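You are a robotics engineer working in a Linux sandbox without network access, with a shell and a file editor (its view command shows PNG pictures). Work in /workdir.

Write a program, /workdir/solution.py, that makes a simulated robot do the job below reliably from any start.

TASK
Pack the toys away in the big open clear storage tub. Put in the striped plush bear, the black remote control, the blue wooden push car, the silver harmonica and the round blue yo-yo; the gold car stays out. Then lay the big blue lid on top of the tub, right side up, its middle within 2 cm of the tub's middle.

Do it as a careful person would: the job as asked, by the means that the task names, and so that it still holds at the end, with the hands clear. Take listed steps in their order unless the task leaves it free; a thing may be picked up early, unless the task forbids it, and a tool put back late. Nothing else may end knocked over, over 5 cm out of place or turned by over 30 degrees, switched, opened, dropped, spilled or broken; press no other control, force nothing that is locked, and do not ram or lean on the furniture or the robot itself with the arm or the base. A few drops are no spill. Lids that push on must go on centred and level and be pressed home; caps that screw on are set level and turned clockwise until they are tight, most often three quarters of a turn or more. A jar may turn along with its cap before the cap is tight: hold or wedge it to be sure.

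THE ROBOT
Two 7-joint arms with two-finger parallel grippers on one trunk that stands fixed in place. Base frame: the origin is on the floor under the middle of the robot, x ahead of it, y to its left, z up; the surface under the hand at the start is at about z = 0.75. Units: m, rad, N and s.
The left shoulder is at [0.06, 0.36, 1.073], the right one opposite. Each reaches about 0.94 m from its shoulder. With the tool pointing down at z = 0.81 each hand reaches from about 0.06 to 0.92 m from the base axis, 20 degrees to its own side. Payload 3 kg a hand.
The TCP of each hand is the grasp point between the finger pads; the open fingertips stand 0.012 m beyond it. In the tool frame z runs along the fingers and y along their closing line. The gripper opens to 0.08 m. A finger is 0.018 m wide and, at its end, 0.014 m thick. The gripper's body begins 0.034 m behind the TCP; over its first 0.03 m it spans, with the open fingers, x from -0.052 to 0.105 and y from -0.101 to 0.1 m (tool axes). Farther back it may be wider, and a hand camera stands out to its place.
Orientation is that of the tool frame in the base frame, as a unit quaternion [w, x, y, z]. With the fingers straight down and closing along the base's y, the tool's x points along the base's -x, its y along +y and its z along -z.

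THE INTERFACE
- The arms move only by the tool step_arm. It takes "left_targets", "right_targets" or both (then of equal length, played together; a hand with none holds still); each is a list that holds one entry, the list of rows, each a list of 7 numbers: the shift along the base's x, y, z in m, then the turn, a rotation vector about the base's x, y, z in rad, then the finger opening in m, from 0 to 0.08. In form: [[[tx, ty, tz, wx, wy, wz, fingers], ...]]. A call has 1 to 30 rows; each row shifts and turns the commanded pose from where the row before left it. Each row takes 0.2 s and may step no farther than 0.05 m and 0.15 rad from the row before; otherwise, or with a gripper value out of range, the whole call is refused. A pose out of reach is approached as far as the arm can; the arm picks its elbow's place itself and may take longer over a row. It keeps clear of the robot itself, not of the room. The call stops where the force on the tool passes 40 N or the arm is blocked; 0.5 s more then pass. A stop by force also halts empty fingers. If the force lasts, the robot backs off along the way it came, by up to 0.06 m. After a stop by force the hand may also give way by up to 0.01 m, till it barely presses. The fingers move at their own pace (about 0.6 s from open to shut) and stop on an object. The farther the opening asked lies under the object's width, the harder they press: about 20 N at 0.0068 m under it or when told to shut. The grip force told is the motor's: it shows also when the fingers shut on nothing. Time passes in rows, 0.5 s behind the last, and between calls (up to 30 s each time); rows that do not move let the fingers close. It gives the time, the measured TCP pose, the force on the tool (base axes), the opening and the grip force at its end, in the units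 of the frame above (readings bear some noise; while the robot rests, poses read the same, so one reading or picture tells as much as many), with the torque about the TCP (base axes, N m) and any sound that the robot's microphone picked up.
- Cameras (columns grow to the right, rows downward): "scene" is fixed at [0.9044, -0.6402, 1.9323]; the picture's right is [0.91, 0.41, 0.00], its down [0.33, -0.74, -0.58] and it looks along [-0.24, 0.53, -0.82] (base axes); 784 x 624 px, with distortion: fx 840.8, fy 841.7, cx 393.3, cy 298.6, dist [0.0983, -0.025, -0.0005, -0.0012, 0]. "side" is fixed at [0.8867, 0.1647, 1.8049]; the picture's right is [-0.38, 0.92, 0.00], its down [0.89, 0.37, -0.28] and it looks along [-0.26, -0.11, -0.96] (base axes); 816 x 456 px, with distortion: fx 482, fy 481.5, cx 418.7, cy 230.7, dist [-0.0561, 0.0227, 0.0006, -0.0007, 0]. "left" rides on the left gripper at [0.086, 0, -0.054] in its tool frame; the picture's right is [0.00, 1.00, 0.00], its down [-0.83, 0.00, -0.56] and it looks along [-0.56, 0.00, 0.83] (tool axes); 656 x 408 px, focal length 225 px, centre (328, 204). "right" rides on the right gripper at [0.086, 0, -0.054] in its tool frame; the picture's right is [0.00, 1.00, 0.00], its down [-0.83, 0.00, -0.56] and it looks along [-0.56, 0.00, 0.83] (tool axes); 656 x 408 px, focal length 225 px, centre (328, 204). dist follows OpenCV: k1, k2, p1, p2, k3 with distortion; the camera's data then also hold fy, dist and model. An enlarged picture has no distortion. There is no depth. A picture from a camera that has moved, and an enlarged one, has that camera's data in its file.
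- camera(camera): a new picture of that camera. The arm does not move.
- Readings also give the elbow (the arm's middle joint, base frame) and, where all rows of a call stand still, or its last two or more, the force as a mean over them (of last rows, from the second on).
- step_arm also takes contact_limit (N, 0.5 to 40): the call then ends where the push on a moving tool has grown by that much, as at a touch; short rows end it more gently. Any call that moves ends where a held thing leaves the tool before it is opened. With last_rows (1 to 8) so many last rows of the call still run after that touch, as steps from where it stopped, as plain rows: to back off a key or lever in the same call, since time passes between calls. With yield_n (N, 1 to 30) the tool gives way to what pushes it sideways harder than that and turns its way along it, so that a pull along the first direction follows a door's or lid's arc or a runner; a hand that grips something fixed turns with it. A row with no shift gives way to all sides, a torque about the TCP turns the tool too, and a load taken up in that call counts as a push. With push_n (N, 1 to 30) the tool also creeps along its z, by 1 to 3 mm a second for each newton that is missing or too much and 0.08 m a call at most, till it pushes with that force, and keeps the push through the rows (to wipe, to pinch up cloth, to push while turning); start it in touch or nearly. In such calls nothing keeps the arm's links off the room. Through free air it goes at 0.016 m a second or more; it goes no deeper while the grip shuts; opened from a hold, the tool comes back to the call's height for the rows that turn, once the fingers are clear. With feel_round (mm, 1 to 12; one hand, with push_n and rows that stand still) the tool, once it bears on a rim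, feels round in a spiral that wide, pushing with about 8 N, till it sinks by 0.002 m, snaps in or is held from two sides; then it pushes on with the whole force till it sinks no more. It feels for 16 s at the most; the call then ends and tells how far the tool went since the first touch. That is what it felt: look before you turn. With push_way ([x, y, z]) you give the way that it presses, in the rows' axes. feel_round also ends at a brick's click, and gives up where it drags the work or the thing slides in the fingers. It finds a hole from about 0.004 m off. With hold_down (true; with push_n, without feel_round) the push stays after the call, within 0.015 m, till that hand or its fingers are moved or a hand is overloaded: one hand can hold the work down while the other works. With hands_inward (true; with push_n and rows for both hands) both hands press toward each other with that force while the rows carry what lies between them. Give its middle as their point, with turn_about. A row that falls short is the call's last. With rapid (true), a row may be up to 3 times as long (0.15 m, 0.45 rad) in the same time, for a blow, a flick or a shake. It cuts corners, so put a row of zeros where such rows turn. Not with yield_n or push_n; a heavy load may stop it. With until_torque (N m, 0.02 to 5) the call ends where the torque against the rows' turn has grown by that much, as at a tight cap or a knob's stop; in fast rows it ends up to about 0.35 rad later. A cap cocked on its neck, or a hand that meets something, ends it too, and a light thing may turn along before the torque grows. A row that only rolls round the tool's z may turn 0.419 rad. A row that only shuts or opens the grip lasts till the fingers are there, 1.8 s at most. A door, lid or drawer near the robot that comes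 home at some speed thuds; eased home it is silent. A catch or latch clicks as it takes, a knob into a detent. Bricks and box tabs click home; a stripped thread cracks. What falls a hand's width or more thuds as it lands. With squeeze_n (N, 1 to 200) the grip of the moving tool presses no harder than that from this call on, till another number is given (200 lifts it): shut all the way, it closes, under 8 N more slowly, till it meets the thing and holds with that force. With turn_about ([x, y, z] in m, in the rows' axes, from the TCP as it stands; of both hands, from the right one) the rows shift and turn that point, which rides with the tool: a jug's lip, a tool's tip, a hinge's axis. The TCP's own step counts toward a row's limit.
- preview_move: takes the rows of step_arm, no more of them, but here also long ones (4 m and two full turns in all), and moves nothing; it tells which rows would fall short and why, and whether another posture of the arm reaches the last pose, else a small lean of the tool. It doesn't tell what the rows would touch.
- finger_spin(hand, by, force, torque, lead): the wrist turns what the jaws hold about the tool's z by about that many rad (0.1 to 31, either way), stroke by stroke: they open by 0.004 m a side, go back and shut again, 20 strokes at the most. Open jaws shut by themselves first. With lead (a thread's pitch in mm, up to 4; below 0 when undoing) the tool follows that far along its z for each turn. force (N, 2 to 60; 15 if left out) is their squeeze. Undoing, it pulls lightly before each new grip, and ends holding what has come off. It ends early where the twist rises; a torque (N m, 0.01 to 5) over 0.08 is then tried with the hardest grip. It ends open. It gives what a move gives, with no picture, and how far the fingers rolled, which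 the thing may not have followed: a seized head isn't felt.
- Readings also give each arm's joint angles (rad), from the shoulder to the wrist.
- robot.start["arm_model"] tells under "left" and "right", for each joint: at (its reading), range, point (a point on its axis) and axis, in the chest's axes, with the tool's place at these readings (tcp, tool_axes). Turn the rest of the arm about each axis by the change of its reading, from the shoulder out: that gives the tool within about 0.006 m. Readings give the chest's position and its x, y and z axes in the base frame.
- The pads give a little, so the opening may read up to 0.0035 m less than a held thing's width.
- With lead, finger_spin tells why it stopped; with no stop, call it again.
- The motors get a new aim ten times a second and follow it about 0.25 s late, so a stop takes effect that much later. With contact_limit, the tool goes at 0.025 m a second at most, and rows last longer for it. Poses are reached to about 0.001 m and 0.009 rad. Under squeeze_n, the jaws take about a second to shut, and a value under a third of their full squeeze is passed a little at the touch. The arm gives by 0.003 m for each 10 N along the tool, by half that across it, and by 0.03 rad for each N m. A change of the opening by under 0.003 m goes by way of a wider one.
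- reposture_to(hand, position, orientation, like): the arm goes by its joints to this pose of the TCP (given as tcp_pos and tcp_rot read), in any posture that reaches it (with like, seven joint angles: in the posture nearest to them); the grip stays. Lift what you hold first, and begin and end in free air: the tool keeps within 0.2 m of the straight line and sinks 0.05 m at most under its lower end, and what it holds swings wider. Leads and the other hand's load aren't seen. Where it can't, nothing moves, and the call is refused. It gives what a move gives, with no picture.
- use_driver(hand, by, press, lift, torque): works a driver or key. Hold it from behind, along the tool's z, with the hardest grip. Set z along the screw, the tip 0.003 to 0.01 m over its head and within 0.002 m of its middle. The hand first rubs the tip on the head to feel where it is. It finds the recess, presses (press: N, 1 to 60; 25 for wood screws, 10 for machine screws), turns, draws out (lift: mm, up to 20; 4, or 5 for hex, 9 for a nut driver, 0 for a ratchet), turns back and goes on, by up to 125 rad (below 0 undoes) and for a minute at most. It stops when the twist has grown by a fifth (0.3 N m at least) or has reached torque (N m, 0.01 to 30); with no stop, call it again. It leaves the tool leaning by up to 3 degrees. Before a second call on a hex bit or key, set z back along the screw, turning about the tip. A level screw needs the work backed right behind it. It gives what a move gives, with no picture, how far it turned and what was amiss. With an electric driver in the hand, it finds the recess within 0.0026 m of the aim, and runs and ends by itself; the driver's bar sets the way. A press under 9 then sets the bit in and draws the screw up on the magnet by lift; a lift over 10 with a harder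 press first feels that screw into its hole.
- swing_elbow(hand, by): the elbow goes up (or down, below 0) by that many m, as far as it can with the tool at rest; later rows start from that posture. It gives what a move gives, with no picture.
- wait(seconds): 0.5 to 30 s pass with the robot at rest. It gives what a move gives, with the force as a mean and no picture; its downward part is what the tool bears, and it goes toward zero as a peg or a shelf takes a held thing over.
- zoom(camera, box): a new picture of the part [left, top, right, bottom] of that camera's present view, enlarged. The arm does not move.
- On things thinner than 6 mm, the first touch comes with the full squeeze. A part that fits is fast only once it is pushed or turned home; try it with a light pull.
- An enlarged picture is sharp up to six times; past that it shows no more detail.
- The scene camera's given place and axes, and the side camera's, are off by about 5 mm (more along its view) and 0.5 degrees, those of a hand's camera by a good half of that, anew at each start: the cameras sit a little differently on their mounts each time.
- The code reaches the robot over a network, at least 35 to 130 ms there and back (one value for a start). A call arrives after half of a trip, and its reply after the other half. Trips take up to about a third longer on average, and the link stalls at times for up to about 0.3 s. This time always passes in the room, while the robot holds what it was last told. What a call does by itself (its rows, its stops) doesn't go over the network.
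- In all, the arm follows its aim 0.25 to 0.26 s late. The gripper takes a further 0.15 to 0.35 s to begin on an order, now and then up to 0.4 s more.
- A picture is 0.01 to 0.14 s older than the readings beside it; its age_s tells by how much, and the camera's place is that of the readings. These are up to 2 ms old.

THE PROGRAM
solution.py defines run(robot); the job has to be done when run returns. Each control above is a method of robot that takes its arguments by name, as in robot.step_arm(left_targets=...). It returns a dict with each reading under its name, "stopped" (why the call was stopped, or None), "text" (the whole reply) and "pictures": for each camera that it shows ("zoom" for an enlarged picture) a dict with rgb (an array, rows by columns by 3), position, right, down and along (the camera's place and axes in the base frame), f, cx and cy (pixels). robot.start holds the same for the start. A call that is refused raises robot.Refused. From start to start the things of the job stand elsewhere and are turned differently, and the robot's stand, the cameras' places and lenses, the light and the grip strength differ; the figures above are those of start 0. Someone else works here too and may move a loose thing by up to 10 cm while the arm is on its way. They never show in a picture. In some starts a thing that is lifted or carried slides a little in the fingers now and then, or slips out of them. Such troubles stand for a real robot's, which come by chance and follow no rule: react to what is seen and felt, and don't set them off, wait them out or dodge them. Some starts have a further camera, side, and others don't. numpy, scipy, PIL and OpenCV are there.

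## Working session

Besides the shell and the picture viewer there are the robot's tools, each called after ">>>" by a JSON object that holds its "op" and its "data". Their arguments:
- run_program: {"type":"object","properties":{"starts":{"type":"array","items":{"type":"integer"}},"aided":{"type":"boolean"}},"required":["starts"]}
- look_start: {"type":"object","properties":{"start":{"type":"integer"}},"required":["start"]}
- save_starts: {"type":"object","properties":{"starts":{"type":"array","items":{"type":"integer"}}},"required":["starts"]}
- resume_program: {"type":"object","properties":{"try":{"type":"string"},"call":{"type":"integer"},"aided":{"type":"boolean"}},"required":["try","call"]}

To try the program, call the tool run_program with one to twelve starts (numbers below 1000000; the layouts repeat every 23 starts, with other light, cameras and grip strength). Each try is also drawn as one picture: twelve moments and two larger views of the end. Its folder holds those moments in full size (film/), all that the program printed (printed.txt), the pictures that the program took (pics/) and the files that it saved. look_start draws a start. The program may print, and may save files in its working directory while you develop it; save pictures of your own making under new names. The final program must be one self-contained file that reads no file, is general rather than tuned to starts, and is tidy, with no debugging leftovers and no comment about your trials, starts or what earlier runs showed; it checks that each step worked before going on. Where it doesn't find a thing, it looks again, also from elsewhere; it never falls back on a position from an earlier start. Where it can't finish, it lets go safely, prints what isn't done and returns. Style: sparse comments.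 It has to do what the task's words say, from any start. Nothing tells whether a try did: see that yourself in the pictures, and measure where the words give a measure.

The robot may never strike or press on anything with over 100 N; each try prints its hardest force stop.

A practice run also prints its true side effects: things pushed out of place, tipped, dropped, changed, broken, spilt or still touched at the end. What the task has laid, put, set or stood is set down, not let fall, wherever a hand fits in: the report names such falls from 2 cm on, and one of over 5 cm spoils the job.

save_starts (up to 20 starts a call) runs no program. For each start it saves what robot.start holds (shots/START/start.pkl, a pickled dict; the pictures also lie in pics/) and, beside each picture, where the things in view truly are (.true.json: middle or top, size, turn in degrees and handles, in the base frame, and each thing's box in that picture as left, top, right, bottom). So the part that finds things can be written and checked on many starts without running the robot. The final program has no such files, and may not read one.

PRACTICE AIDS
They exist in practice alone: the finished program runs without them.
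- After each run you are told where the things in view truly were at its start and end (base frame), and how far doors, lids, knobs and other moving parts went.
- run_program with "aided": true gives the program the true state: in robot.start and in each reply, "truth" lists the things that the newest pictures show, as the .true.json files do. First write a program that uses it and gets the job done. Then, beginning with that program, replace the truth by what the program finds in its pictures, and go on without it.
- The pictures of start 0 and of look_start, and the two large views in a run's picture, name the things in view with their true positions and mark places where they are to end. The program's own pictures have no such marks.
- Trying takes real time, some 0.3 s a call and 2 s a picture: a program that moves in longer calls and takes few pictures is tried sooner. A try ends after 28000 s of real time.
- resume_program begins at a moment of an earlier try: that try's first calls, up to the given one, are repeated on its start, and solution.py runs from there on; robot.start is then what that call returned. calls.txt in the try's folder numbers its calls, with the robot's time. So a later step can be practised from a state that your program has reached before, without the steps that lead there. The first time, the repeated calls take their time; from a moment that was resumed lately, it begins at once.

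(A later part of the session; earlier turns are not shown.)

>>> {"op": "run_program", "data": {"starts": [358,359,360,361,362,363,364,365,366,367,368,369]}}

```text
start 358: the program ran to its end; ended at 393 s after 170 calls; force stops 0; side effects: none; picture: runs/068_start358/film.png
truly, at the start (base frame, m): striped plush bear middle [0.613, -0.158, 0.78]; clear storage tub middle [0.56, 0.133, 0.804], turned -86.0 degrees; blue wooden push car middle [0.88, 0.145, 0.785], turned -73.0 degrees; black remote control middle [0.773, -0.143, 0.765], turned -43.0 degrees; yo-yo middle [0.856, 0.271, 0.768], turned -63.0 degrees; harmonica middle [0.806, 0.011, 0.76], turned 33.0 degrees; blue tub lid middle [0.39, -0.14, 0.757], turned -90.0 degrees; battery middle [0.61, 0.435, 0.761], turned 3.0 degrees; battery middle [0.61, 0.47, 0.761], turned 0.0 degrees; white battery tray middle [0.61, 0.47, 0.757], turned -90.0 degrees; battery middle [0.61, 0.505, 0.761], turned -3.0 degrees; orange forward key middle [0.737, -0.132, 0.767], slid to -0.0 (shut 0.0, open 0.002); black reverse key middle [0.761, -0.152, 0.766], slid to -0.0 (shut 0.0, open 0.002); kitchen scale tare button middle [0.779, 0.47, 0.769], slid to -0.0 (shut 0.0, open 0.002); left car door middle [0.74, -0.348, 0.779], turned to 0.0 degrees (shut 0.0, open 60.0); rear axle middle [0.683, -0.382, 0.765], turned to -0.0 degrees (shut 0.0, open 360.0)
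truly, at the end (base frame, m): striped plush bear middle [0.57, 0.069, 0.786]; clear storage tub middle [0.559, 0.137, 0.804], turned -85.0 degrees; blue wooden push car middle [0.542, 0.192, 0.789], turned 14.0 degrees; black remote control middle [0.523, 0.137, 0.769], turned 6.0 degrees; yo-yo middle [0.626, 0.144, 0.772], turned -57.0 degrees; harmonica middle [0.521, 0.133, 0.795], turned -175.0 degrees; blue tub lid middle [0.559, 0.137, 0.857], turned -84.0 degrees; sponge middle [0.6, 0.645, 0.766]; battery middle [0.61, 0.505, 0.761], turned -3.0 degrees; battery middle [0.61, 0.47, 0.761], turned 0.0 degrees; plastic cup middle [0.725, 0.67, 0.8], turned -90.0 degrees; white battery tray middle [0.61, 0.47, 0.757], turned -90.0 degrees; battery middle [0.61, 0.435, 0.761], turned 3.0 degrees; small steel screwdriver middle [0.71, -0.485, 0.754], turned -149.0 degrees; surface spray bottle trigger middle [0.894, 0.67, 0.93], turned to -0.0 degrees (shut 0.0, open 20.0); rear axle middle [0.683, -0.382, 0.765], turned to -0.0 degrees (shut 0.0, open 360.0)
truly, parts that move: orange forward key slides from 0 (shut) to 2 (open) mm: -0 at the start, -0 to -0 on the way, -0 at the end; black reverse key slides from 0 (shut) to 2 (open) mm: -0 at the start, -0 to -0 on the way, -0 at the end; kitchen scale tare button slides from 0 (shut) to 2 (open) mm: -0 at the start, -0 to -0 on the way, -0 at the end; left car door turns from 0 (shut) to 60 (open) degrees: 0 at the start, 0 to 0 on the way, 0 at the end; rear axle turns from 0 (shut) to 360 (open) degrees: -0 at the start, -0 to -0 on the way, -0 at the end; right car door turns from 0 (shut) to 60 (open) degrees: 0 at the start, 0 to 0 on the way, 0 at the end; left front wheel turns from 0 (shut) to 360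 (open) degrees: 0 at the start, 0 to 0 on the way, 0 at the end; rear push car wheels turns from 0 (shut) to 360 (open) degrees: 0 at the start, -1.6 to 10.9 on the way, 1.3 at the end

start 359: the program ran to its end; ended at 392 s after 168 calls; force stops 0; side effects: none; picture: runs/068_start359/film.png
truly, at the start (base frame, m): striped plush bear middle [0.609, -0.271, 0.78]; clear storage tub middle [0.49, 0.182, 0.804], turned 24.0 degrees; blue wooden push car middle [0.719, 0.067, 0.785], turned 54.0 degrees; black remote control middle [0.686, -0.078, 0.765], turned 46.0 degrees; yo-yo middle [0.825, 0.265, 0.768], turned -167.0 degrees; harmonica middle [0.569, -0.079, 0.76], turned -139.0 degrees; blue tub lid middle [0.37, -0.175, 0.757], turned -90.0 degrees; front push car wheels middle [0.741, 0.098, 0.766], turned to 0.0 degrees (shut 0.0, open 360.0); battery middle [0.56, 0.435, 0.761], turned 3.0 degrees; left car door middle [0.72, -0.382, 0.779], turned to 0.0 degrees (shut 0.0, open 60.0); rear push car wheels middle [0.697, 0.036, 0.766], turned to 0.0 degrees (shut 0.0, open 360.0); kitchen scale tare button middle [0.729, 0.47, 0.769], slid to -0.0 (shut 0.0, open 0.002); rear axle middle [0.663, -0.416, 0.765], turned to -0.0 degrees (shut 0.0, open 360.0); battery middle [0.56, 0.47, 0.761], turned 0.0 degrees; gold toy car middle [0.715, -0.415, 0.781], turned -89.0 degrees; white battery tray middle [0.56, 0.47, 0.757], turned -90.0 degrees
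truly, at the end (base frame, m): striped plush bear middle [0.519, 0.124, 0.785]; clear storage tub middle [0.49, 0.183, 0.804], turned 24.0 degrees; blue wooden push car middle [0.471, 0.24, 0.789], turned 22.0 degrees; black remote control middle [0.513, 0.198, 0.769], turned -153.0 degrees; yo-yo middle [0.436, 0.145, 0.772], turned -139.0 degrees; harmonica middle [0.518, 0.198, 0.795], turned 24.0 degrees; blue tub lid middle [0.489, 0.183, 0.857], turned -65.0 degrees; sponge middle [0.55, 0.645, 0.766]; plastic cup middle [0.675, 0.67, 0.8], turned -90.0 degrees; battery middle [0.56, 0.505, 0.761], turned -3.0 degrees; battery middle [0.56, 0.47, 0.761], turned 0.0 degrees; white battery tray middle [0.56, 0.47, 0.757], turned -90.0 degrees; battery middle [0.56, 0.435, 0.761], turned 3.0 degrees; surface spray bottle trigger middle [0.844, 0.67, 0.93], turned to -0.0 degrees (shut 0.0, open 20.0); small steel screwdriver middle [0.691, -0.52, 0.754], turned -149.0 degrees; rear axle middle [0.663, -0.416, 0.765], turned to -0.0 degrees (shut 0.0, open 360.0)
truly, parts that move: front push car wheels turns from 0 (shut) to 360 (open) degrees: 0 at the start, -0.1 to 1.6 on the way, 1.4 at the end; left car door turns from 0 (shut) to 60 (open) degrees: 0 at the start, 0 to 0 on the way, 0 at the end; rear push car wheels turns from 0 (shut) to 360 (open) degrees: 0 at the start, 0 to 1.3 on the way, 1.1 at the end; kitchen scale tare button slides from 0 (shut) to 2 (open) mm: -0 at the start, -0 to -0 on the way, -0 at the end; rear axle turns from 0 (shut) to 360 (open) degrees: -0 at the start, -0 to -0 on the way, -0 at the end; right car door turns from 0 (shut) to 60 (open) degrees: 0 at the start, 0 to 0 on the way, 0 at the end; left front wheel turns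 from 0 (shut) to 360 (open) degrees: 0 at the start, 0 to 0 on the way, 0 at the end; orange forward key slides from 0 (shut) to 2 (open) mm: -0 at the start, -0 to -0 on the way, -0 at the end

start 360: the program ran to its end; ended at 460 s after 204 calls; force stops 0; side effects: none; picture: runs/068_start360/film.png
truly, at the start (base frame, m): striped plush bear middle [0.655, 0.007, 0.78]; clear storage tub middle [0.528, 0.23, 0.804], turned -90.0 degrees; blue wooden push car middle [0.922, 0.136, 0.785], turned -122.0 degrees; black remote control middle [0.796, -0.189, 0.765], turned -23.0 degrees; yo-yo middle [0.869, -0.039, 0.768], turned -92.0 degrees; harmonica middle [0.719, 0.172, 0.76], turned 40.0 degrees; blue tub lid middle [0.408, -0.09, 0.757], turned -90.0 degrees; left car door middle [0.758, -0.297, 0.779], turned to 0.0 degrees (shut 0.0, open 60.0); orange forward key middle [0.76, -0.191, 0.767], slid to -0.0 (shut 0.0, open 0.002); gold toy car middle [0.753, -0.331, 0.781], turned -89.0 degrees; rear axle middle [0.701, -0.332, 0.765], turned to -0.0 degrees (shut 0.0, open 360.0); black reverse key middle [0.789, -0.201, 0.766], slid to -0.0 (shut 0.0, open 0.002); right car door middle [0.759, -0.364, 0.779], turned to 0.0 degrees (shut 0.0, open 60.0); left front wheel middle [0.805, -0.294, 0.765], turned to 0.0 degrees (shut 0.0, open 360.0); right front wheel middle [0.807, -0.367, 0.765], turned to 0.0 degrees (shut 0.0, open 360.0)
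truly, at the end (base frame, m): striped plush bear middle [0.522, 0.295, 0.785]; clear storage tub middle [0.529, 0.228, 0.804], turned -90.0 degrees; blue wooden push car middle [0.534, 0.172, 0.789], turned -177.0 degrees; black remote control middle [0.556, 0.226, 0.769], turned -178.0 degrees; yo-yo middle [0.468, 0.24, 0.772], turned 72.0 degrees; harmonica middle [0.562, 0.232, 0.795], turned 0.0 degrees; blue tub lid middle [0.529, 0.228, 0.857], turned -90.0 degrees; battery middle [0.66, 0.555, 0.761], turned -3.0 degrees; sponge middle [0.65, 0.695, 0.766]; battery middle [0.66, 0.52, 0.761], turned 0.0 degrees; white battery tray middle [0.66, 0.52, 0.757], turned -90.0 degrees; battery middle [0.66, 0.485, 0.761], turned 3.0 degrees; plastic cup middle [0.775, 0.72, 0.8], turned -90.0 degrees; small steel screwdriver middle [0.728, -0.435, 0.754], turned -149.0 degrees; kitchen scale tare button middle [0.829, 0.52, 0.769], slid to -0.0 (shut 0.0, open 0.002)
truly, parts that move: left car door turns from 0 (shut) to 60 (open) degrees: 0 at the start, 0 to 0 on the way, 0 at the end; orange forward key slides from 0 (shut) to 2 (open) mm: -0 at the start, -0 to -0 on the way, -0 at the end; rear axle turns from 0 (shut) to 360 (open) degrees: -0 at the start, -0 to -0 on the way, -0 at the end; black reverse key slides from 0 (shut) to 2 (open) mm: -0 at the start, -0 to -0 on the way, -0 at the end; right car door turns from 0 (shut) to 60 (open) degrees: 0 at the start, 0 to 0 on the way, 0 at the end; left front wheel turns from 0 (shut) to 360 (open) degrees: 0 at the start, 0 to 0 on the way, 0 at the end; right front wheel turns from 0 (shut) to 360 (open) degrees: 0 at the start, 0 to 0 on the way, 0 at the end; front push car wheels turns from 0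 (shut) to 360 (open) degrees: 0 at the start, -18.4 to 30.3 on the way, 30 at the end

start 361: the program ran to its end; ended at 746 s after 327 calls; force stops 0; side effects: none; picture: runs/068_start361/film.png
truly, at the start (base frame, m): striped plush bear middle [0.587, -0.162, 0.78]; clear storage tub middle [0.556, 0.192, 0.804], turned 172.0 degrees; blue wooden push car middle [0.773, 0.149, 0.785], turned 87.0 degrees; black remote control middle [0.756, -0.26, 0.765], turned -6.0 degrees; yo-yo middle [0.896, 0.031, 0.768], turned 78.0 degrees; harmonica middle [0.768, -0.097, 0.76], turned 129.0 degrees; blue tub lid middle [0.37, -0.23, 0.757], turned -90.0 degrees; orange forward key middle [0.722, -0.272, 0.767], slid to -0.0 (shut 0.0, open 0.002); battery middle [0.56, 0.385, 0.761], turned 3.0 degrees
truly, at the end (base frame, m): striped plush bear middle [0.477, 0.203, 0.785]; clear storage tub middle [0.545, 0.194, 0.804], turned 173.0 degrees; blue wooden push car middle [0.597, 0.174, 0.789], turned -94.0 degrees; black remote control middle [0.547, 0.172, 0.769], turned 81.0 degrees; yo-yo middle [0.556, 0.261, 0.772], turned 140.0 degrees; harmonica middle [0.548, 0.156, 0.795], turned -97.0 degrees; blue tub lid middle [0.545, 0.194, 0.857], turned -98.0 degrees; sponge middle [0.55, 0.595, 0.766]; plastic cup middle [0.675, 0.62, 0.8], turned -90.0 degrees; battery middle [0.56, 0.455, 0.761], turned -3.0 degrees; surface spray bottle trigger middle [0.844, 0.62, 0.93], turned to -0.0 degrees (shut 0.0, open 20.0); battery middle [0.56, 0.42, 0.761], turned 0.0 degrees; rear axle middle [0.663, -0.471, 0.765], turned to -0.0 degrees (shut 0.0, open 360.0); white battery tray middle [0.56, 0.42, 0.757], turned -90.0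 degrees; right car door middle [0.721, -0.504, 0.779], turned to 0.0 degrees (shut 0.0, open 60.0); small steel screwdriver middle [0.69, -0.575, 0.754], turned -149.0 degrees
truly, parts that move: orange forward key slides from 0 (shut) to 2 (open) mm: -0 at the start, -0 to -0 on the way, -0 at the end; black reverse key slides from 0 (shut) to 2 (open) mm: -0 at the start, -0 to -0 on the way, -0 at the end; rear axle turns from 0 (shut) to 360 (open) degrees: -0 at the start, -0 to -0 on the way, -0 at the end; left car door turns from 0 (shut) to 60 (open) degrees: 0 at the start, 0 to 0 on the way, 0 at the end; front push car wheels turns from 0 (shut) to 360 (open) degrees: 0 at the start, -10.6 to 32.1 on the way, 26.2 at the end; kitchen scale tare button slides from 0 (shut) to 2 (open) mm: -0 at the start, -0 to -0 on the way, -0 at the end; rear push car wheels turns from 0 (shut) to 360 (open) degrees: 0 at the start, -9.1 to 33.4 on the way, 27.2 at the end; clear pencil case lid turns from 0 (shut) to 110 (open) degrees: 134.7 at the start, 134.7 to 134.7 on the way, 134.7 at the end

start 362: the program ran to its end; ended at 491 s after 210 calls; force stops 0; side effects: none; picture: runs/068_start362/film.png
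truly, at the start (base frame, m): striped plush bear middle [0.604, -0.209, 0.78]; clear storage tub middle [0.49, 0.078, 0.804], turned -90.0 degrees; blue wooden push car middle [0.719, 0.204, 0.785], turned -30.0 degrees; black remote control middle [0.759, -0.182, 0.765], turned -62.0 degrees; yo-yo middle [0.88, 0.12, 0.768], turned -3.0 degrees; harmonica middle [0.881, -0.022, 0.76], turned 166.0 degrees; blue tub lid middle [0.37, -0.242, 0.757], turned -90.0 degrees; battery middle [0.56, 0.285, 0.761], turned 3.0 degrees; battery middle [0.56, 0.32, 0.761], turned 0.0 degrees; white battery tray middle [0.56, 0.32, 0.757], turned -90.0 degrees; rear push car wheels middle [0.686, 0.223, 0.766], turned to 0.0 degrees (shut 0.0, open 360.0); battery middle [0.56, 0.355, 0.761], turned -3.0 degrees; front push car wheels middle [0.752, 0.185, 0.766], turned to 0.0 degrees (shut 0.0, open 360.0); kitchen scale tare button middle [0.729, 0.32, 0.769], slid to -0.0 (shut 0.0, open 0.002); sponge middle [0.55, 0.495, 0.766]
truly, at the end (base frame, m): striped plush bear middle [0.493, 0.144, 0.784]; clear storage tub middle [0.491, 0.076, 0.804], turned -90.0 degrees; blue wooden push car middle [0.497, 0.016, 0.789], turned 2.0 degrees; black remote control middle [0.526, 0.07, 0.769], turned -180.0 degrees; yo-yo middle [0.419, 0.082, 0.772], turned 178.0 degrees; harmonica middle [0.527, 0.073, 0.795], turned 0.0 degrees; blue tub lid middle [0.49, 0.076, 0.857], turned -91.0 degrees; sponge middle [0.55, 0.495, 0.766]; plastic cup middle [0.675, 0.52, 0.8], turned -90.0 degrees; rear axle middle [0.663, -0.484, 0.765], turned to -0.0 degrees (shut 0.0, open 360.0); surface spray bottle trigger middle [0.844, 0.52, 0.93], turned to -0.0 degrees (shut 0.0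, open 20.0); right car door middle [0.721, -0.517, 0.779], turned to 0.0 degrees (shut 0.0, open 60.0); small steel screwdriver middle [0.69, -0.587, 0.754], turned -149.0 degrees; gold toy car middle [0.715, -0.483, 0.781], turned -89.0 degrees; left car door middle [0.72, -0.45, 0.779], turned to 0.0 degrees (shut 0.0, open 60.0); microfibre cloth middle [0.501, 0.809, 0.743], its own corners [[0.346, 0.968, 0.744], [0.343, 0.665, 0.744], [0.647, 0.657, 0.743], [0.649, 0.959, 0.746]], 100% lying open
truly, parts that move: rear push car wheels turns from 0 (shut) to 360 (open) degrees: 0 at the start, -19 to 0 on the way, -16.8 at the end; front push car wheels turns from 0 (shut) to 360 (open) degrees: 0 at the start, -8.2 to 0 on the way, -3.1 at the end; kitchen scale tare button slides from 0 (shut) to 2 (open) mm: -0 at the start, -0 to -0 on the way, -0 at the end; orange forward key slides from 0 (shut) to 2 (open) mm: -0 at the start, -0 to -0 on the way, -0 at the end; black reverse key slides from 0 (shut) to 2 (open) mm: -0 at the start, -0 to -0 on the way, -0 at the end; surface spray bottle trigger turns from 0 (shut) to 20 (open) degrees: -0 at the start, -0 to -0 on the way, -0 at the end; left car door turns from 0 (shut) to 60 (open) degrees: 0 at the start, 0 to 0 on the way, 0 at the end; rear axle turns from 0 (shut) to 360 (open) degrees: -0 at the start, -0 to -0 on the way, -0 at the end

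start 363: the program ran to its end; ended at 545 s after 241 calls; force stops 0; side effects: none; picture: runs/068_start363/film.png
truly, at the start (base frame, m): striped plush bear middle [0.646, -0.153, 0.78]; clear storage tub middle [0.471, 0.121, 0.804], turned 60.0 degrees; blue wooden push car middle [0.899, 0.225, 0.785], turned -146.0 degrees; black remote control middle [0.771, -0.352, 0.765], turned 5.0 degrees; yo-yo middle [0.701, 0.213, 0.768], turned -158.0 degrees; harmonica middle [0.876, 0.047, 0.76], turned -172.0 degrees; blue tub lid middle [0.401, -0.19, 0.757], turned -90.0 degrees; left car door middle [0.752, -0.398, 0.779], turned to 0.0 degrees (shut 0.0, open 60.0); rear axle middle [0.695, -0.432, 0.765], turned to -0.0 degrees (shut 0.0, open 360.0); gold toy car middle [0.747, -0.431, 0.781], turned -89.0 degrees; battery middle [0.56, 0.385, 0.761], turned 3.0 degrees; right car door middle [0.753, -0.465, 0.779], turned to 0.0 degrees (shut 0.0, open 60.0); left front wheel middle [0.799, -0.394, 0.765], turned to 0.0 degrees (shut 0.0, open 360.0); battery middle [0.56, 0.42, 0.761], turned 0.0 degrees
truly, at the end (base frame, m): striped plush bear middle [0.414, 0.149, 0.785]; clear storage tub middle [0.471, 0.121, 0.804], turned 60.0 degrees; blue wooden push car middle [0.526, 0.1, 0.789], turned 65.0 degrees; black remote control middle [0.489, 0.145, 0.769], turned -120.0 degrees; yo-yo middle [0.424, 0.066, 0.772], turned -132.0 degrees; harmonica middle [0.49, 0.148, 0.795], turned -120.0 degrees; blue tub lid middle [0.47, 0.121, 0.857], turned -120.0 degrees; sponge middle [0.55, 0.595, 0.766]; plastic cup middle [0.675, 0.62, 0.8], turned -90.0 degrees; battery middle [0.56, 0.455, 0.761], turned -3.0 degrees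; surface spray bottle trigger middle [0.844, 0.62, 0.93], turned to -0.0 degrees (shut 0.0, open 20.0); battery middle [0.56, 0.42, 0.761], turned 0.0 degrees; white battery tray middle [0.56, 0.42, 0.757], turned -90.0 degrees; battery middle [0.56, 0.385, 0.761], turned 3.0 degrees; rear axle middle [0.695, -0.432, 0.765], turned to -0.0 degrees (shut 0.0, open 360.0); small steel screwdriver middle [0.722, -0.535, 0.754], turned -149.0 degrees
truly, parts that move: left car door turns from 0 (shut) to 60 (open) degrees: 0 at the start, 0 to 0 on the way, 0 at the end; rear axle turns from 0 (shut) to 360 (open) degrees: -0 at the start, -0 to -0 on the way, -0 at the end; right car door turns from 0 (shut) to 60 (open) degrees: 0 at the start, 0 to 0 on the way, 0 at the end; left front wheel turns from 0 (shut) to 360 (open) degrees: 0 at the start, 0 to 0 on the way, 0 at the end; kitchen scale tare button slides from 0 (shut) to 2 (open) mm: -0 at the start, -0 to -0 on the way, -0 at the end; orange forward key slides from 0 (shut) to 2 (open) mm: -0 at the start, -0 to -0 on the way, -0 at the end; black reverse key slides from 0 (shut) to 2 (open) mm: -0 at the start, -0 to -0 on the way, -0 at the end; front push car wheels turns from 0 (shut) to 360 (open) degrees: 0 at the start, -14.4 to 1.1 on the way, -4.8 at the end

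start 364: the program ran to its end; ended at 694 s after 301 calls; force stops 0; side effects: none; picture: runs/068_start364/film.png
truly, at the start (base frame, m): striped plush bear middle [0.609, -0.276, 0.78]; clear storage tub middle [0.454, 0.13, 0.804], turned -90.0 degrees; blue wooden push car middle [0.626, 0.071, 0.785], turned -108.0 degrees; black remote control middle [0.743, -0.233, 0.765], turned -60.0 degrees; yo-yo middle [0.855, -0.012, 0.768], turned 80.0 degrees; harmonica middle [0.622, -0.091, 0.76], turned 54.0 degrees; blue tub lid middle [0.334, -0.19, 0.757], turned -90.0 degrees; rear push car wheels middle [0.638, 0.107, 0.766], turned to 0.0 degrees (shut 0.0, open 360.0); front push car wheels middle [0.614, 0.035, 0.766], turned to 0.0 degrees (shut 0.0, open 360.0); battery middle [0.56, 0.385, 0.761], turned 3.0 degrees; orange forward key middle [0.712, -0.212, 0.767], slid to -0.0 (shut 0.0, open 0.002); battery middle [0.56, 0.42, 0.761], turned 0.0 degrees; black reverse key middle [0.73, -0.238, 0.766], slid to -0.0 (shut 0.0, open 0.002); white battery tray middle [0.56, 0.42, 0.757], turned -90.0 degrees; left car door middle [0.685, -0.397, 0.779], turned to 0.0 degrees (shut 0.0, open 60.0); rear axle middle [0.628, -0.432, 0.765], turned to -0.0 degrees (shut 0.0, open 360.0)
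truly, at the end (base frame, m): striped plush bear middle [0.461, 0.066, 0.785]; clear storage tub middle [0.454, 0.132, 0.804], turned -90.0 degrees; blue wooden push car middle [0.445, 0.183, 0.789], turned -180.0 degrees; black remote control middle [0.422, 0.136, 0.769], turned 0.0 degrees; yo-yo middle [0.517, 0.132, 0.772], turned -113.0 degrees; harmonica middle [0.414, 0.133, 0.795], turned 0.0 degrees; blue tub lid middle [0.455, 0.132, 0.857], turned -91.0 degrees; sponge middle [0.55, 0.595, 0.766]; plastic cup middle [0.675, 0.62, 0.8], turned -90.0 degrees; battery middle [0.56, 0.455, 0.761], turned -3.0 degrees; surface spray bottle trigger middle [0.844, 0.62, 0.93], turned to -0.0 degrees (shut 0.0, open 20.0); battery middle [0.56, 0.42, 0.761], turned 0.0 degrees; small steel screwdriver middle [0.655, -0.535, 0.754], turned -149.0 degrees; right car door middle [0.686, -0.464, 0.779], turned to 0.0 degrees (shut 0.0, open 60.0); white battery tray middle [0.56, 0.42, 0.757], turned -90.0 degrees; rear axle middle [0.628, -0.432, 0.765], turned to -0.0 degrees (shut 0.0, open 360.0)
truly, parts that move: rear push car wheels turns from 0 (shut) to 360 (open) degrees: 0 at the start, -4.2 to 0 on the way, -3.5 at the end; front push car wheels turns from 0 (shut) to 360 (open) degrees: 0 at the start, -2.7 to 0 on the way, -1.9 at the end; orange forward key slides from 0 (shut) to 2 (open) mm: -0 at the start, -0 to -0 on the way, -0 at the end; black reverse key slides from 0 (shut) to 2 (open) mm: -0 at the start, -0 to -0 on the way, -0 at the end; left car door turns from 0 (shut) to 60 (open) degrees: 0 at the start, 0 to 0 on the way, 0 at the end; rear axle turns from 0 (shut) to 360 (open) degrees: -0 at the start, -0 to -0 on the way, -0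 at the end; left front wheel turns from 0 (shut) to 360 (open) degrees: 0 at the start, 0 to 0 on the way, 0 at the end; clear pencil case lid turns from 0 (shut) to 110 (open) degrees: 134.7 at the start, 134.7 to 134.7 on the way, 134.7 at the end

start 365: the program ran to its end; ended at 385 s after 167 calls; force stops 0; side effects: none; picture: runs/068_start365/film.png
truly, at the start (base frame, m): striped plush bear middle [0.502, -0.37, 0.78]; clear storage tub middle [0.487, 0.186, 0.804], turned 110.0 degrees; blue wooden push car middle [0.852, 0.381, 0.785], turned -1.0 degrees; black remote control middle [0.713, -0.092, 0.765], turned 3.0 degrees; yo-yo middle [0.875, 0.132, 0.768], turned 96.0 degrees; harmonica middle [0.691, 0.054, 0.76], turned -64.0 degrees; blue tub lid middle [0.37, -0.167, 0.757], turned -90.0 degrees; battery middle [0.56, 0.485, 0.761], turned 3.0 degrees; battery middle [0.56, 0.52, 0.761], turned 0.0 degrees; rear push car wheels middle [0.814, 0.382, 0.766], turned to 0.0 degrees (shut 0.0, open 360.0); white battery tray middle [0.56, 0.52, 0.757], turned -90.0 degrees; kitchen scale tare button middle [0.729, 0.52, 0.769], slid to -0.0 (shut 0.0, open 0.002); battery middle [0.56, 0.555, 0.761], turned -3.0 degrees; orange forward key middle [0.681, -0.109, 0.767], slid to -0.0 (shut 0.0, open 0.002); black reverse key middle [0.712, -0.106, 0.766], slid to -0.0 (shut 0.0, open 0.002); front push car wheels middle [0.89, 0.38, 0.766], turned to 0.0 degrees (shut 0.0, open 360.0)
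truly, at the end (base frame, m): striped plush bear middle [0.423, 0.173, 0.786]; clear storage tub middle [0.488, 0.188, 0.804], turned 110.0 degrees; blue wooden push car middle [0.537, 0.223, 0.789], turned -63.0 degrees; black remote control middle [0.481, 0.221, 0.769], turned -70.0 degrees; yo-yo middle [0.492, 0.129, 0.772], turned 18.0 degrees; harmonica middle [0.475, 0.227, 0.795], turned -72.0 degrees; blue tub lid middle [0.488, 0.188, 0.857], turned -70.0 degrees; battery middle [0.56, 0.555, 0.761], turned -3.0 degrees; sponge middle [0.55, 0.695, 0.766]; battery middle [0.56, 0.52, 0.761], turned 0.0 degrees; white battery tray middle [0.56, 0.52, 0.757], turned -90.0 degrees; battery middle [0.56, 0.485, 0.761], turned 3.0 degrees; plastic cup middle [0.675, 0.72, 0.8], turned -90.0 degrees; surface spray bottle trigger middle [0.844, 0.72, 0.93], turned to -0.0 degrees (shut 0.0, open 20.0); kitchen scale tare button middle [0.729, 0.52, 0.769], slid to -0.0 (shut 0.0, open 0.002); small steel screwdriver middle [0.691, -0.513, 0.754], turned -149.0 degrees
truly, parts that move: rear push car wheels turns from 0 (shut) to 360 (open) degrees: 0 at the start, -18.5 to 7.5 on the way, -16.7 at the end; kitchen scale tare button slides from 0 (shut) to 2 (open) mm: -0 at the start, -0 to -0 on the way, -0 at the end; orange forward key slides from 0 (shut) to 2 (open) mm: -0 at the start, -0 to -0 on the way, -0 at the end; black reverse key slides from 0 (shut) to 2 (open) mm: -0 at the start, -0 to -0 on the way, -0 at the end; front push car wheels turns from 0 (shut) to 360 (open) degrees: 0 at the start, -12.6 to 19.5 on the way, -10.2 at the end; rear axle turns from 0 (shut) to 360 (open) degrees: -0 at the start, -0 to -0 on the way, -0 at the end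; left car door turns from 0 (shut) to 60 (open) degrees: 0 at the start, 0 to 0 on the way, 0 at the end; right car door turns from 0 (shut) to 60 (open) degrees: 0 at the start, 0 to 0 on the way, 0 at the end

start 366: the program ran to its end; ended at 449 s after 194 calls; force stops 0; side effects: none; picture: runs/068_start366/film.png
truly, at the start (base frame, m): striped plush bear middle [0.607, -0.201, 0.78]; clear storage tub middle [0.543, 0.144, 0.804], turned 106.0 degrees; blue wooden push car middle [0.769, 0.291, 0.785], turned -79.0 degrees; black remote control middle [0.761, -0.229, 0.765], turned -77.0 degrees; yo-yo middle [0.873, -0.006, 0.768], turned 128.0 degrees; harmonica middle [0.57, -0.076, 0.76], turned 167.0 degrees; blue tub lid middle [0.37, -0.228, 0.757], turned -90.0 degrees; left car door middle [0.72, -0.436, 0.779], turned to 0.0 degrees (shut 0.0, open 60.0); front push car wheels middle [0.776, 0.254, 0.766], turned to -0.0 degrees (shut 0.0, open 360.0); gold toy car middle [0.715, -0.469, 0.781], turned -89.0 degrees; orange forward key middle [0.738, -0.201, 0.767], slid to -0.0 (shut 0.0, open 0.002); rear axle middle [0.663, -0.47, 0.765], turned to -0.0 degrees (shut 0.0, open 360.0); battery middle [0.56, 0.385, 0.761], turned 3.0 degrees; rear push car wheels middle [0.762, 0.328, 0.766], turned to -0.0 degrees (shut 0.0, open 360.0); right car door middle [0.721, -0.503, 0.779], turned to 0.0 degrees (shut 0.0, open 60.0); left front wheel middle [0.767, -0.432, 0.765], turned to 0.0 degrees (shut 0.0, open 360.0)
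truly, at the end (base frame, m): striped plush bear middle [0.525, 0.21, 0.785]; clear storage tub middle [0.543, 0.144, 0.804], turned 106.0 degrees; blue wooden push car middle [0.558, 0.09, 0.789], turned 12.0 degrees; black remote control middle [0.576, 0.146, 0.769], turned -163.0 degrees; yo-yo middle [0.475, 0.124, 0.772], turned 38.0 degrees; harmonica middle [0.583, 0.15, 0.795], turned 16.0 degrees; blue tub lid middle [0.543, 0.144, 0.857], turned -73.0 degrees; sponge middle [0.55, 0.595, 0.766]; plastic cup middle [0.675, 0.62, 0.8], turned -90.0 degrees; battery middle [0.56, 0.455, 0.761], turned -3.0 degrees; battery middle [0.56, 0.42, 0.761], turned 0.0 degrees; rear axle middle [0.663, -0.47, 0.765], turned to -0.0 degrees (shut 0.0, open 360.0); white battery tray middle [0.56, 0.42, 0.757], turned -90.0 degrees; right car door middle [0.721, -0.503, 0.779], turned to 0.0 degrees (shut 0.0, open 60.0); small steel screwdriver middle [0.69, -0.574, 0.754], turned -149.0 degrees; gold toy car middle [0.715, -0.469, 0.781], turned -89.0 degrees
truly, parts that move: left car door turns from 0 (shut) to 60 (open) degrees: 0 at the start, 0 to 0 on the way, 0 at the end; front push car wheels turns from 0 (shut) to 360 (open) degrees: -0 at the start, -29.1 to -0 on the way, -28.9 at the end; orange forward key slides from 0 (shut) to 2 (open) mm: -0 at the start, -0 to -0 on the way, -0 at the end; rear axle turns from 0 (shut) to 360 (open) degrees: -0 at the start, -0 to -0 on the way, -0 at the end; rear push car wheels turns from 0 (shut) to 360 (open) degrees: -0 at the start, -30.6 to -0 on the way, -30.4 at the end; right car door turns from 0 (shut) to 60 (open) degrees: 0 at the start, 0 to 0 on the way, 0 at the end; left front wheel turns from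 0 (shut) to 360 (open) degrees: 0 at the start, 0 to 0 on the way, 0 at the end; black reverse key slides from 0 (shut) to 2 (open) mm: -0 at the start, -0 to -0 on the way, -0 at the end

start 367: the program ran to its end; ended at 532 s after 227 calls; force stops 0; side effects: none; picture: runs/068_start367/film.png
truly, at the start (base frame, m): striped plush bear middle [0.543, -0.238, 0.78]; clear storage tub middle [0.482, 0.014, 0.804], turned -86.0 degrees; blue wooden push car middle [0.639, 0.301, 0.785], turned 84.0 degrees; black remote control middle [0.703, -0.382, 0.765], turned -25.0 degrees; yo-yo middle [0.918, -0.113, 0.768], turned 62.0 degrees; harmonica middle [0.772, -0.024, 0.76], turned -100.0 degrees; blue tub lid middle [0.317, -0.29, 0.757], turned -90.0 degrees; battery middle [0.56, 0.285, 0.761], turned 3.0 degrees; rear push car wheels middle [0.635, 0.263, 0.766], turned to 0.0 degrees (shut 0.0, open 360.0); battery middle [0.56, 0.32, 0.761], turned 0.0 degrees; white battery tray middle [0.56, 0.32, 0.757], turned -90.0 degrees; orange forward key middle [0.667, -0.383, 0.767], slid to -0.0 (shut 0.0, open 0.002); battery middle [0.56, 0.355, 0.761], turned -3.0 degrees; black reverse key middle [0.696, -0.394, 0.766], slid to -0.0 (shut 0.0, open 0.002); front push car wheels middle [0.643, 0.339, 0.766], turned to 0.0 degrees (shut 0.0, open 360.0)
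truly, at the end (base frame, m): striped plush bear middle [0.415, 0.004, 0.786]; clear storage tub middle [0.482, 0.014, 0.804], turned -86.0 degrees; blue wooden push car middle [0.534, 0.025, 0.789], turned 96.0 degrees; black remote control middle [0.483, 0.047, 0.769], turned -86.0 degrees; yo-yo middle [0.488, -0.055, 0.772], turned 132.0 degrees; harmonica middle [0.482, 0.053, 0.795], turned -87.0 degrees; blue tub lid middle [0.482, 0.014, 0.857], turned -87.0 degrees; sponge middle [0.55, 0.495, 0.766]; plastic cup middle [0.675, 0.52, 0.8], turned -90.0 degrees; rear axle middle [0.61, -0.532, 0.765], turned to -0.0 degrees (shut 0.0, open 360.0); right car door middle [0.668, -0.564, 0.779], turned to 0.0 degrees (shut 0.0, open 60.0); gold toy car middle [0.662, -0.531, 0.781], turned -89.0 degrees; left car door middle [0.667, -0.497, 0.779], turned to 0.0 degrees (shut 0.0, open 60.0); small steel screwdriver middle [0.638, -0.635, 0.754], turned -149.0 degrees; surface spray bottle trigger middle [0.844, 0.52, 0.93], turned to -0.0 degrees (shut 0.0, open 20.0); left front wheel middle [0.714, -0.494, 0.765], turned to 0.0 degrees (shut 0.0, open 360.0)
truly, parts that move: rear push car wheels turns from 0 (shut) to 360 (open) degrees: 0 at the start, -2.4 to 3.2 on the way, -2.3 at the end; orange forward key slides from 0 (shut) to 2 (open) mm: -0 at the start, -0 to -0 on the way, -0 at the end; black reverse key slides from 0 (shut) to 2 (open) mm: -0 at the start, -0 to -0 on the way, -0 at the end; front push car wheels turns from 0 (shut) to 360 (open) degrees: 0 at the start, -2 to 1.2 on the way, -2 at the end; kitchen scale tare button slides from 0 (shut) to 2 (open) mm: -0 at the start, -0 to -0 on the way, -0 at the end; surface spray bottle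 trigger turns from 0 (shut) to 20 (open) degrees: -0 at the start, -0 to -0 on the way, -0 at the end; left car door turns from 0 (shut) to 60 (open) degrees: 0 at the start, 0 to 0 on the way, 0 at the end; rear axle turns from 0 (shut) to 360 (open) degrees: -0 at the start, -0 to -0 on the way, -0 at the end

start 368: the program ran to its end; ended at 381 s after 182 calls; force stops 0; side effects: none; picture: runs/068_start368/film.png
truly, at the start (base frame, m): striped plush bear middle [0.68, -0.143, 0.78]; clear storage tub middle [0.562, 0.225, 0.804], turned 159.0 degrees; blue wooden push car middle [0.812, 0.374, 0.785], turned -168.0 degrees; black remote control middle [0.772, -0.191, 0.765], turned 111.0 degrees; yo-yo middle [0.771, 0.215, 0.768], turned -81.0 degrees; harmonica middle [0.697, 0.013, 0.76], turned -14.0 degrees; blue tub lid middle [0.42, -0.098, 0.757], turned -90.0 degrees; battery middle [0.61, 0.435, 0.761], turned 3.0 degrees; battery middle [0.61, 0.47, 0.761], turned 0.0 degrees; white battery tray middle [0.61, 0.47, 0.757], turned -90.0 degrees; battery middle [0.61, 0.505, 0.761], turned -3.0 degrees; front push car wheels middle [0.775, 0.366, 0.766], turned to 0.0 degrees (shut 0.0, open 360.0); kitchen scale tare button middle [0.779, 0.47, 0.769], slid to -0.0 (shut 0.0, open 0.002)
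truly, at the end (base frame, m): striped plush bear middle [0.582, 0.284, 0.784]; clear storage tub middle [0.562, 0.226, 0.804], turned 159.0 degrees; blue wooden push car middle [0.553, 0.176, 0.789], turned -21.0 degrees; black remote control middle [0.587, 0.212, 0.769], turned 160.0 degrees; yo-yo middle [0.504, 0.249, 0.772], turned 90.0 degrees; harmonica middle [0.599, 0.207, 0.796], turned -20.0 degrees; blue tub lid middle [0.562, 0.226, 0.857], turned -111.0 degrees; sponge middle [0.6, 0.645, 0.766]; battery middle [0.61, 0.505, 0.761], turned -3.0 degrees; battery middle [0.61, 0.47, 0.761], turned 0.0 degrees; plastic cup middle [0.725, 0.67, 0.8], turned -90.0 degrees; white battery tray middle [0.61, 0.47, 0.757], turned -90.0 degrees; battery middle [0.61, 0.435, 0.761], turned 3.0 degrees; surface spray bottle trigger middle [0.894, 0.67, 0.93], turned to -0.0 degrees (shut 0.0, open 20.0); kitchen scale tare button middle [0.779, 0.47, 0.769], slid to -0.0 (shut 0.0, open 0.002); small steel screwdriver middle [0.741, -0.444, 0.754], turned -149.0 degrees
truly, parts that move: front push car wheels turns from 0 (shut) to 360 (open) degrees: 0 at the start, 0 to 4.9 on the way, 3.8 at the end; kitchen scale tare button slides from 0 (shut) to 2 (open) mm: -0 at the start, -0 to -0 on the way, -0 at the end; rear axle turns from 0 (shut) to 360 (open) degrees: -0 at the start, -0 to -0 on the way, -0 at the end; left car door turns from 0 (shut) to 60 (open) degrees: 0 at the start, 0 to 0 on the way, 0 at the end; right car door turns from 0 (shut) to 60 (open) degrees: 0 at the start, 0 to 0 on the way, 0 at the end; black reverse key slides from 0 (shut) to 2 (open) mm: -0 at the start, -0 to -0 on the way, -0 at the end; orange forward key slides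 from 0 (shut) to 2 (open) mm: -0 at the start, -0 to -0 on the way, -0 at the end; left front wheel turns from 0 (shut) to 360 (open) degrees: 0 at the start, 0 to 0 on the way, 0 at the end

start 369: the program ran to its end; ended at 423 s after 179 calls; force stops 0; side effects: none; picture: runs/068_start369/film.png
truly, at the start (base frame, m): striped plush bear middle [0.607, -0.129, 0.78]; clear storage tub middle [0.524, 0.132, 0.804], turned -168.0 degrees; blue wooden push car middle [0.939, 0.319, 0.785], turned -37.0 degrees; black remote control middle [0.816, -0.159, 0.765], turned -94.0 degrees; yo-yo middle [0.902, 0.171, 0.768], turned -148.0 degrees; harmonica middle [0.723, 0.02, 0.76], turned 86.0 degrees; blue tub lid middle [0.378, -0.19, 0.757], turned -90.0 degrees; battery middle [0.61, 0.385, 0.761], turned 3.0 degrees; battery middle [0.61, 0.42, 0.761], turned 0.0 degrees; white battery tray middle [0.61, 0.42, 0.757], turned -90.0 degrees; left car door middle [0.728, -0.398, 0.779], turned to 0.0 degrees (shut 0.0, open 60.0); battery middle [0.61, 0.455, 0.761], turned -3.0 degrees; rear axle middle [0.671, -0.432, 0.765], turned to -0.0 degrees (shut 0.0, open 360.0); gold toy car middle [0.723, -0.431, 0.781], turned -89.0 degrees
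truly, at the end (base frame, m): striped plush bear middle [0.46, 0.113, 0.785]; clear storage tub middle [0.524, 0.132, 0.804], turned -168.0 degrees; blue wooden push car middle [0.579, 0.147, 0.789], turned 102.0 degrees; black remote control middle [0.522, 0.163, 0.769], turned -81.0 degrees; yo-yo middle [0.525, 0.072, 0.772], turned 151.0 degrees; harmonica middle [0.517, 0.171, 0.795], turned 102.0 degrees; blue tub lid middle [0.524, 0.132, 0.857], turned -77.0 degrees; sponge middle [0.6, 0.595, 0.766]; plastic cup middle [0.725, 0.62, 0.8], turned -90.0 degrees; battery middle [0.61, 0.455, 0.761], turned -3.0 degrees; battery middle [0.61, 0.42, 0.761], turned 0.0 degrees; white battery tray middle [0.61, 0.42, 0.757], turned -90.0 degrees; small steel screwdriver middle [0.698, -0.535, 0.754], turned -149.0 degrees; rear axle middle [0.671, -0.432, 0.765], turned to -0.0 degrees (shut 0.0, open 360.0); right car door middle [0.729, -0.465, 0.779], turned to 0.0 degrees (shut 0.0, open 60.0); battery middle [0.61, 0.385, 0.761], turned 3.0 degrees
truly, parts that move: left car door turns from 0 (shut) to 60 (open) degrees: 0 at the start, 0 to 0 on the way, 0 at the end; rear axle turns from 0 (shut) to 360 (open) degrees: -0 at the start, -0 to -0 on the way, -0 at the end; right car door turns from 0 (shut) to 60 (open) degrees: 0 at the start, 0 to 0 on the way, 0 at the end; left front wheel turns from 0 (shut) to 360 (open) degrees: 0 at the start, 0 to 0 on the way, 0 at the end; black reverse key slides from 0 (shut) to 2 (open) mm: -0 at the start, -0 to -0 on the way, -0 at the end; orange forward key slides from 0 (shut) to 2 (open) mm: -0 at the start, -0 to -0 on the way, -0 at the end; kitchen scale tare button slides from 0 (shut) to 2 (open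) mm: -0 at the start, -0 to -0 on the way, -0 at the end; surface spray bottle trigger turns from 0 (shut) to 20 (open) degrees: -0 at the start, -0 to -0 on the way, -0 at the end
```

```bash
cd /workdir; md5sum solution.py
```

```text
44b8c9b1f3ed76089a873759f2a6fb8a  solution.py
```

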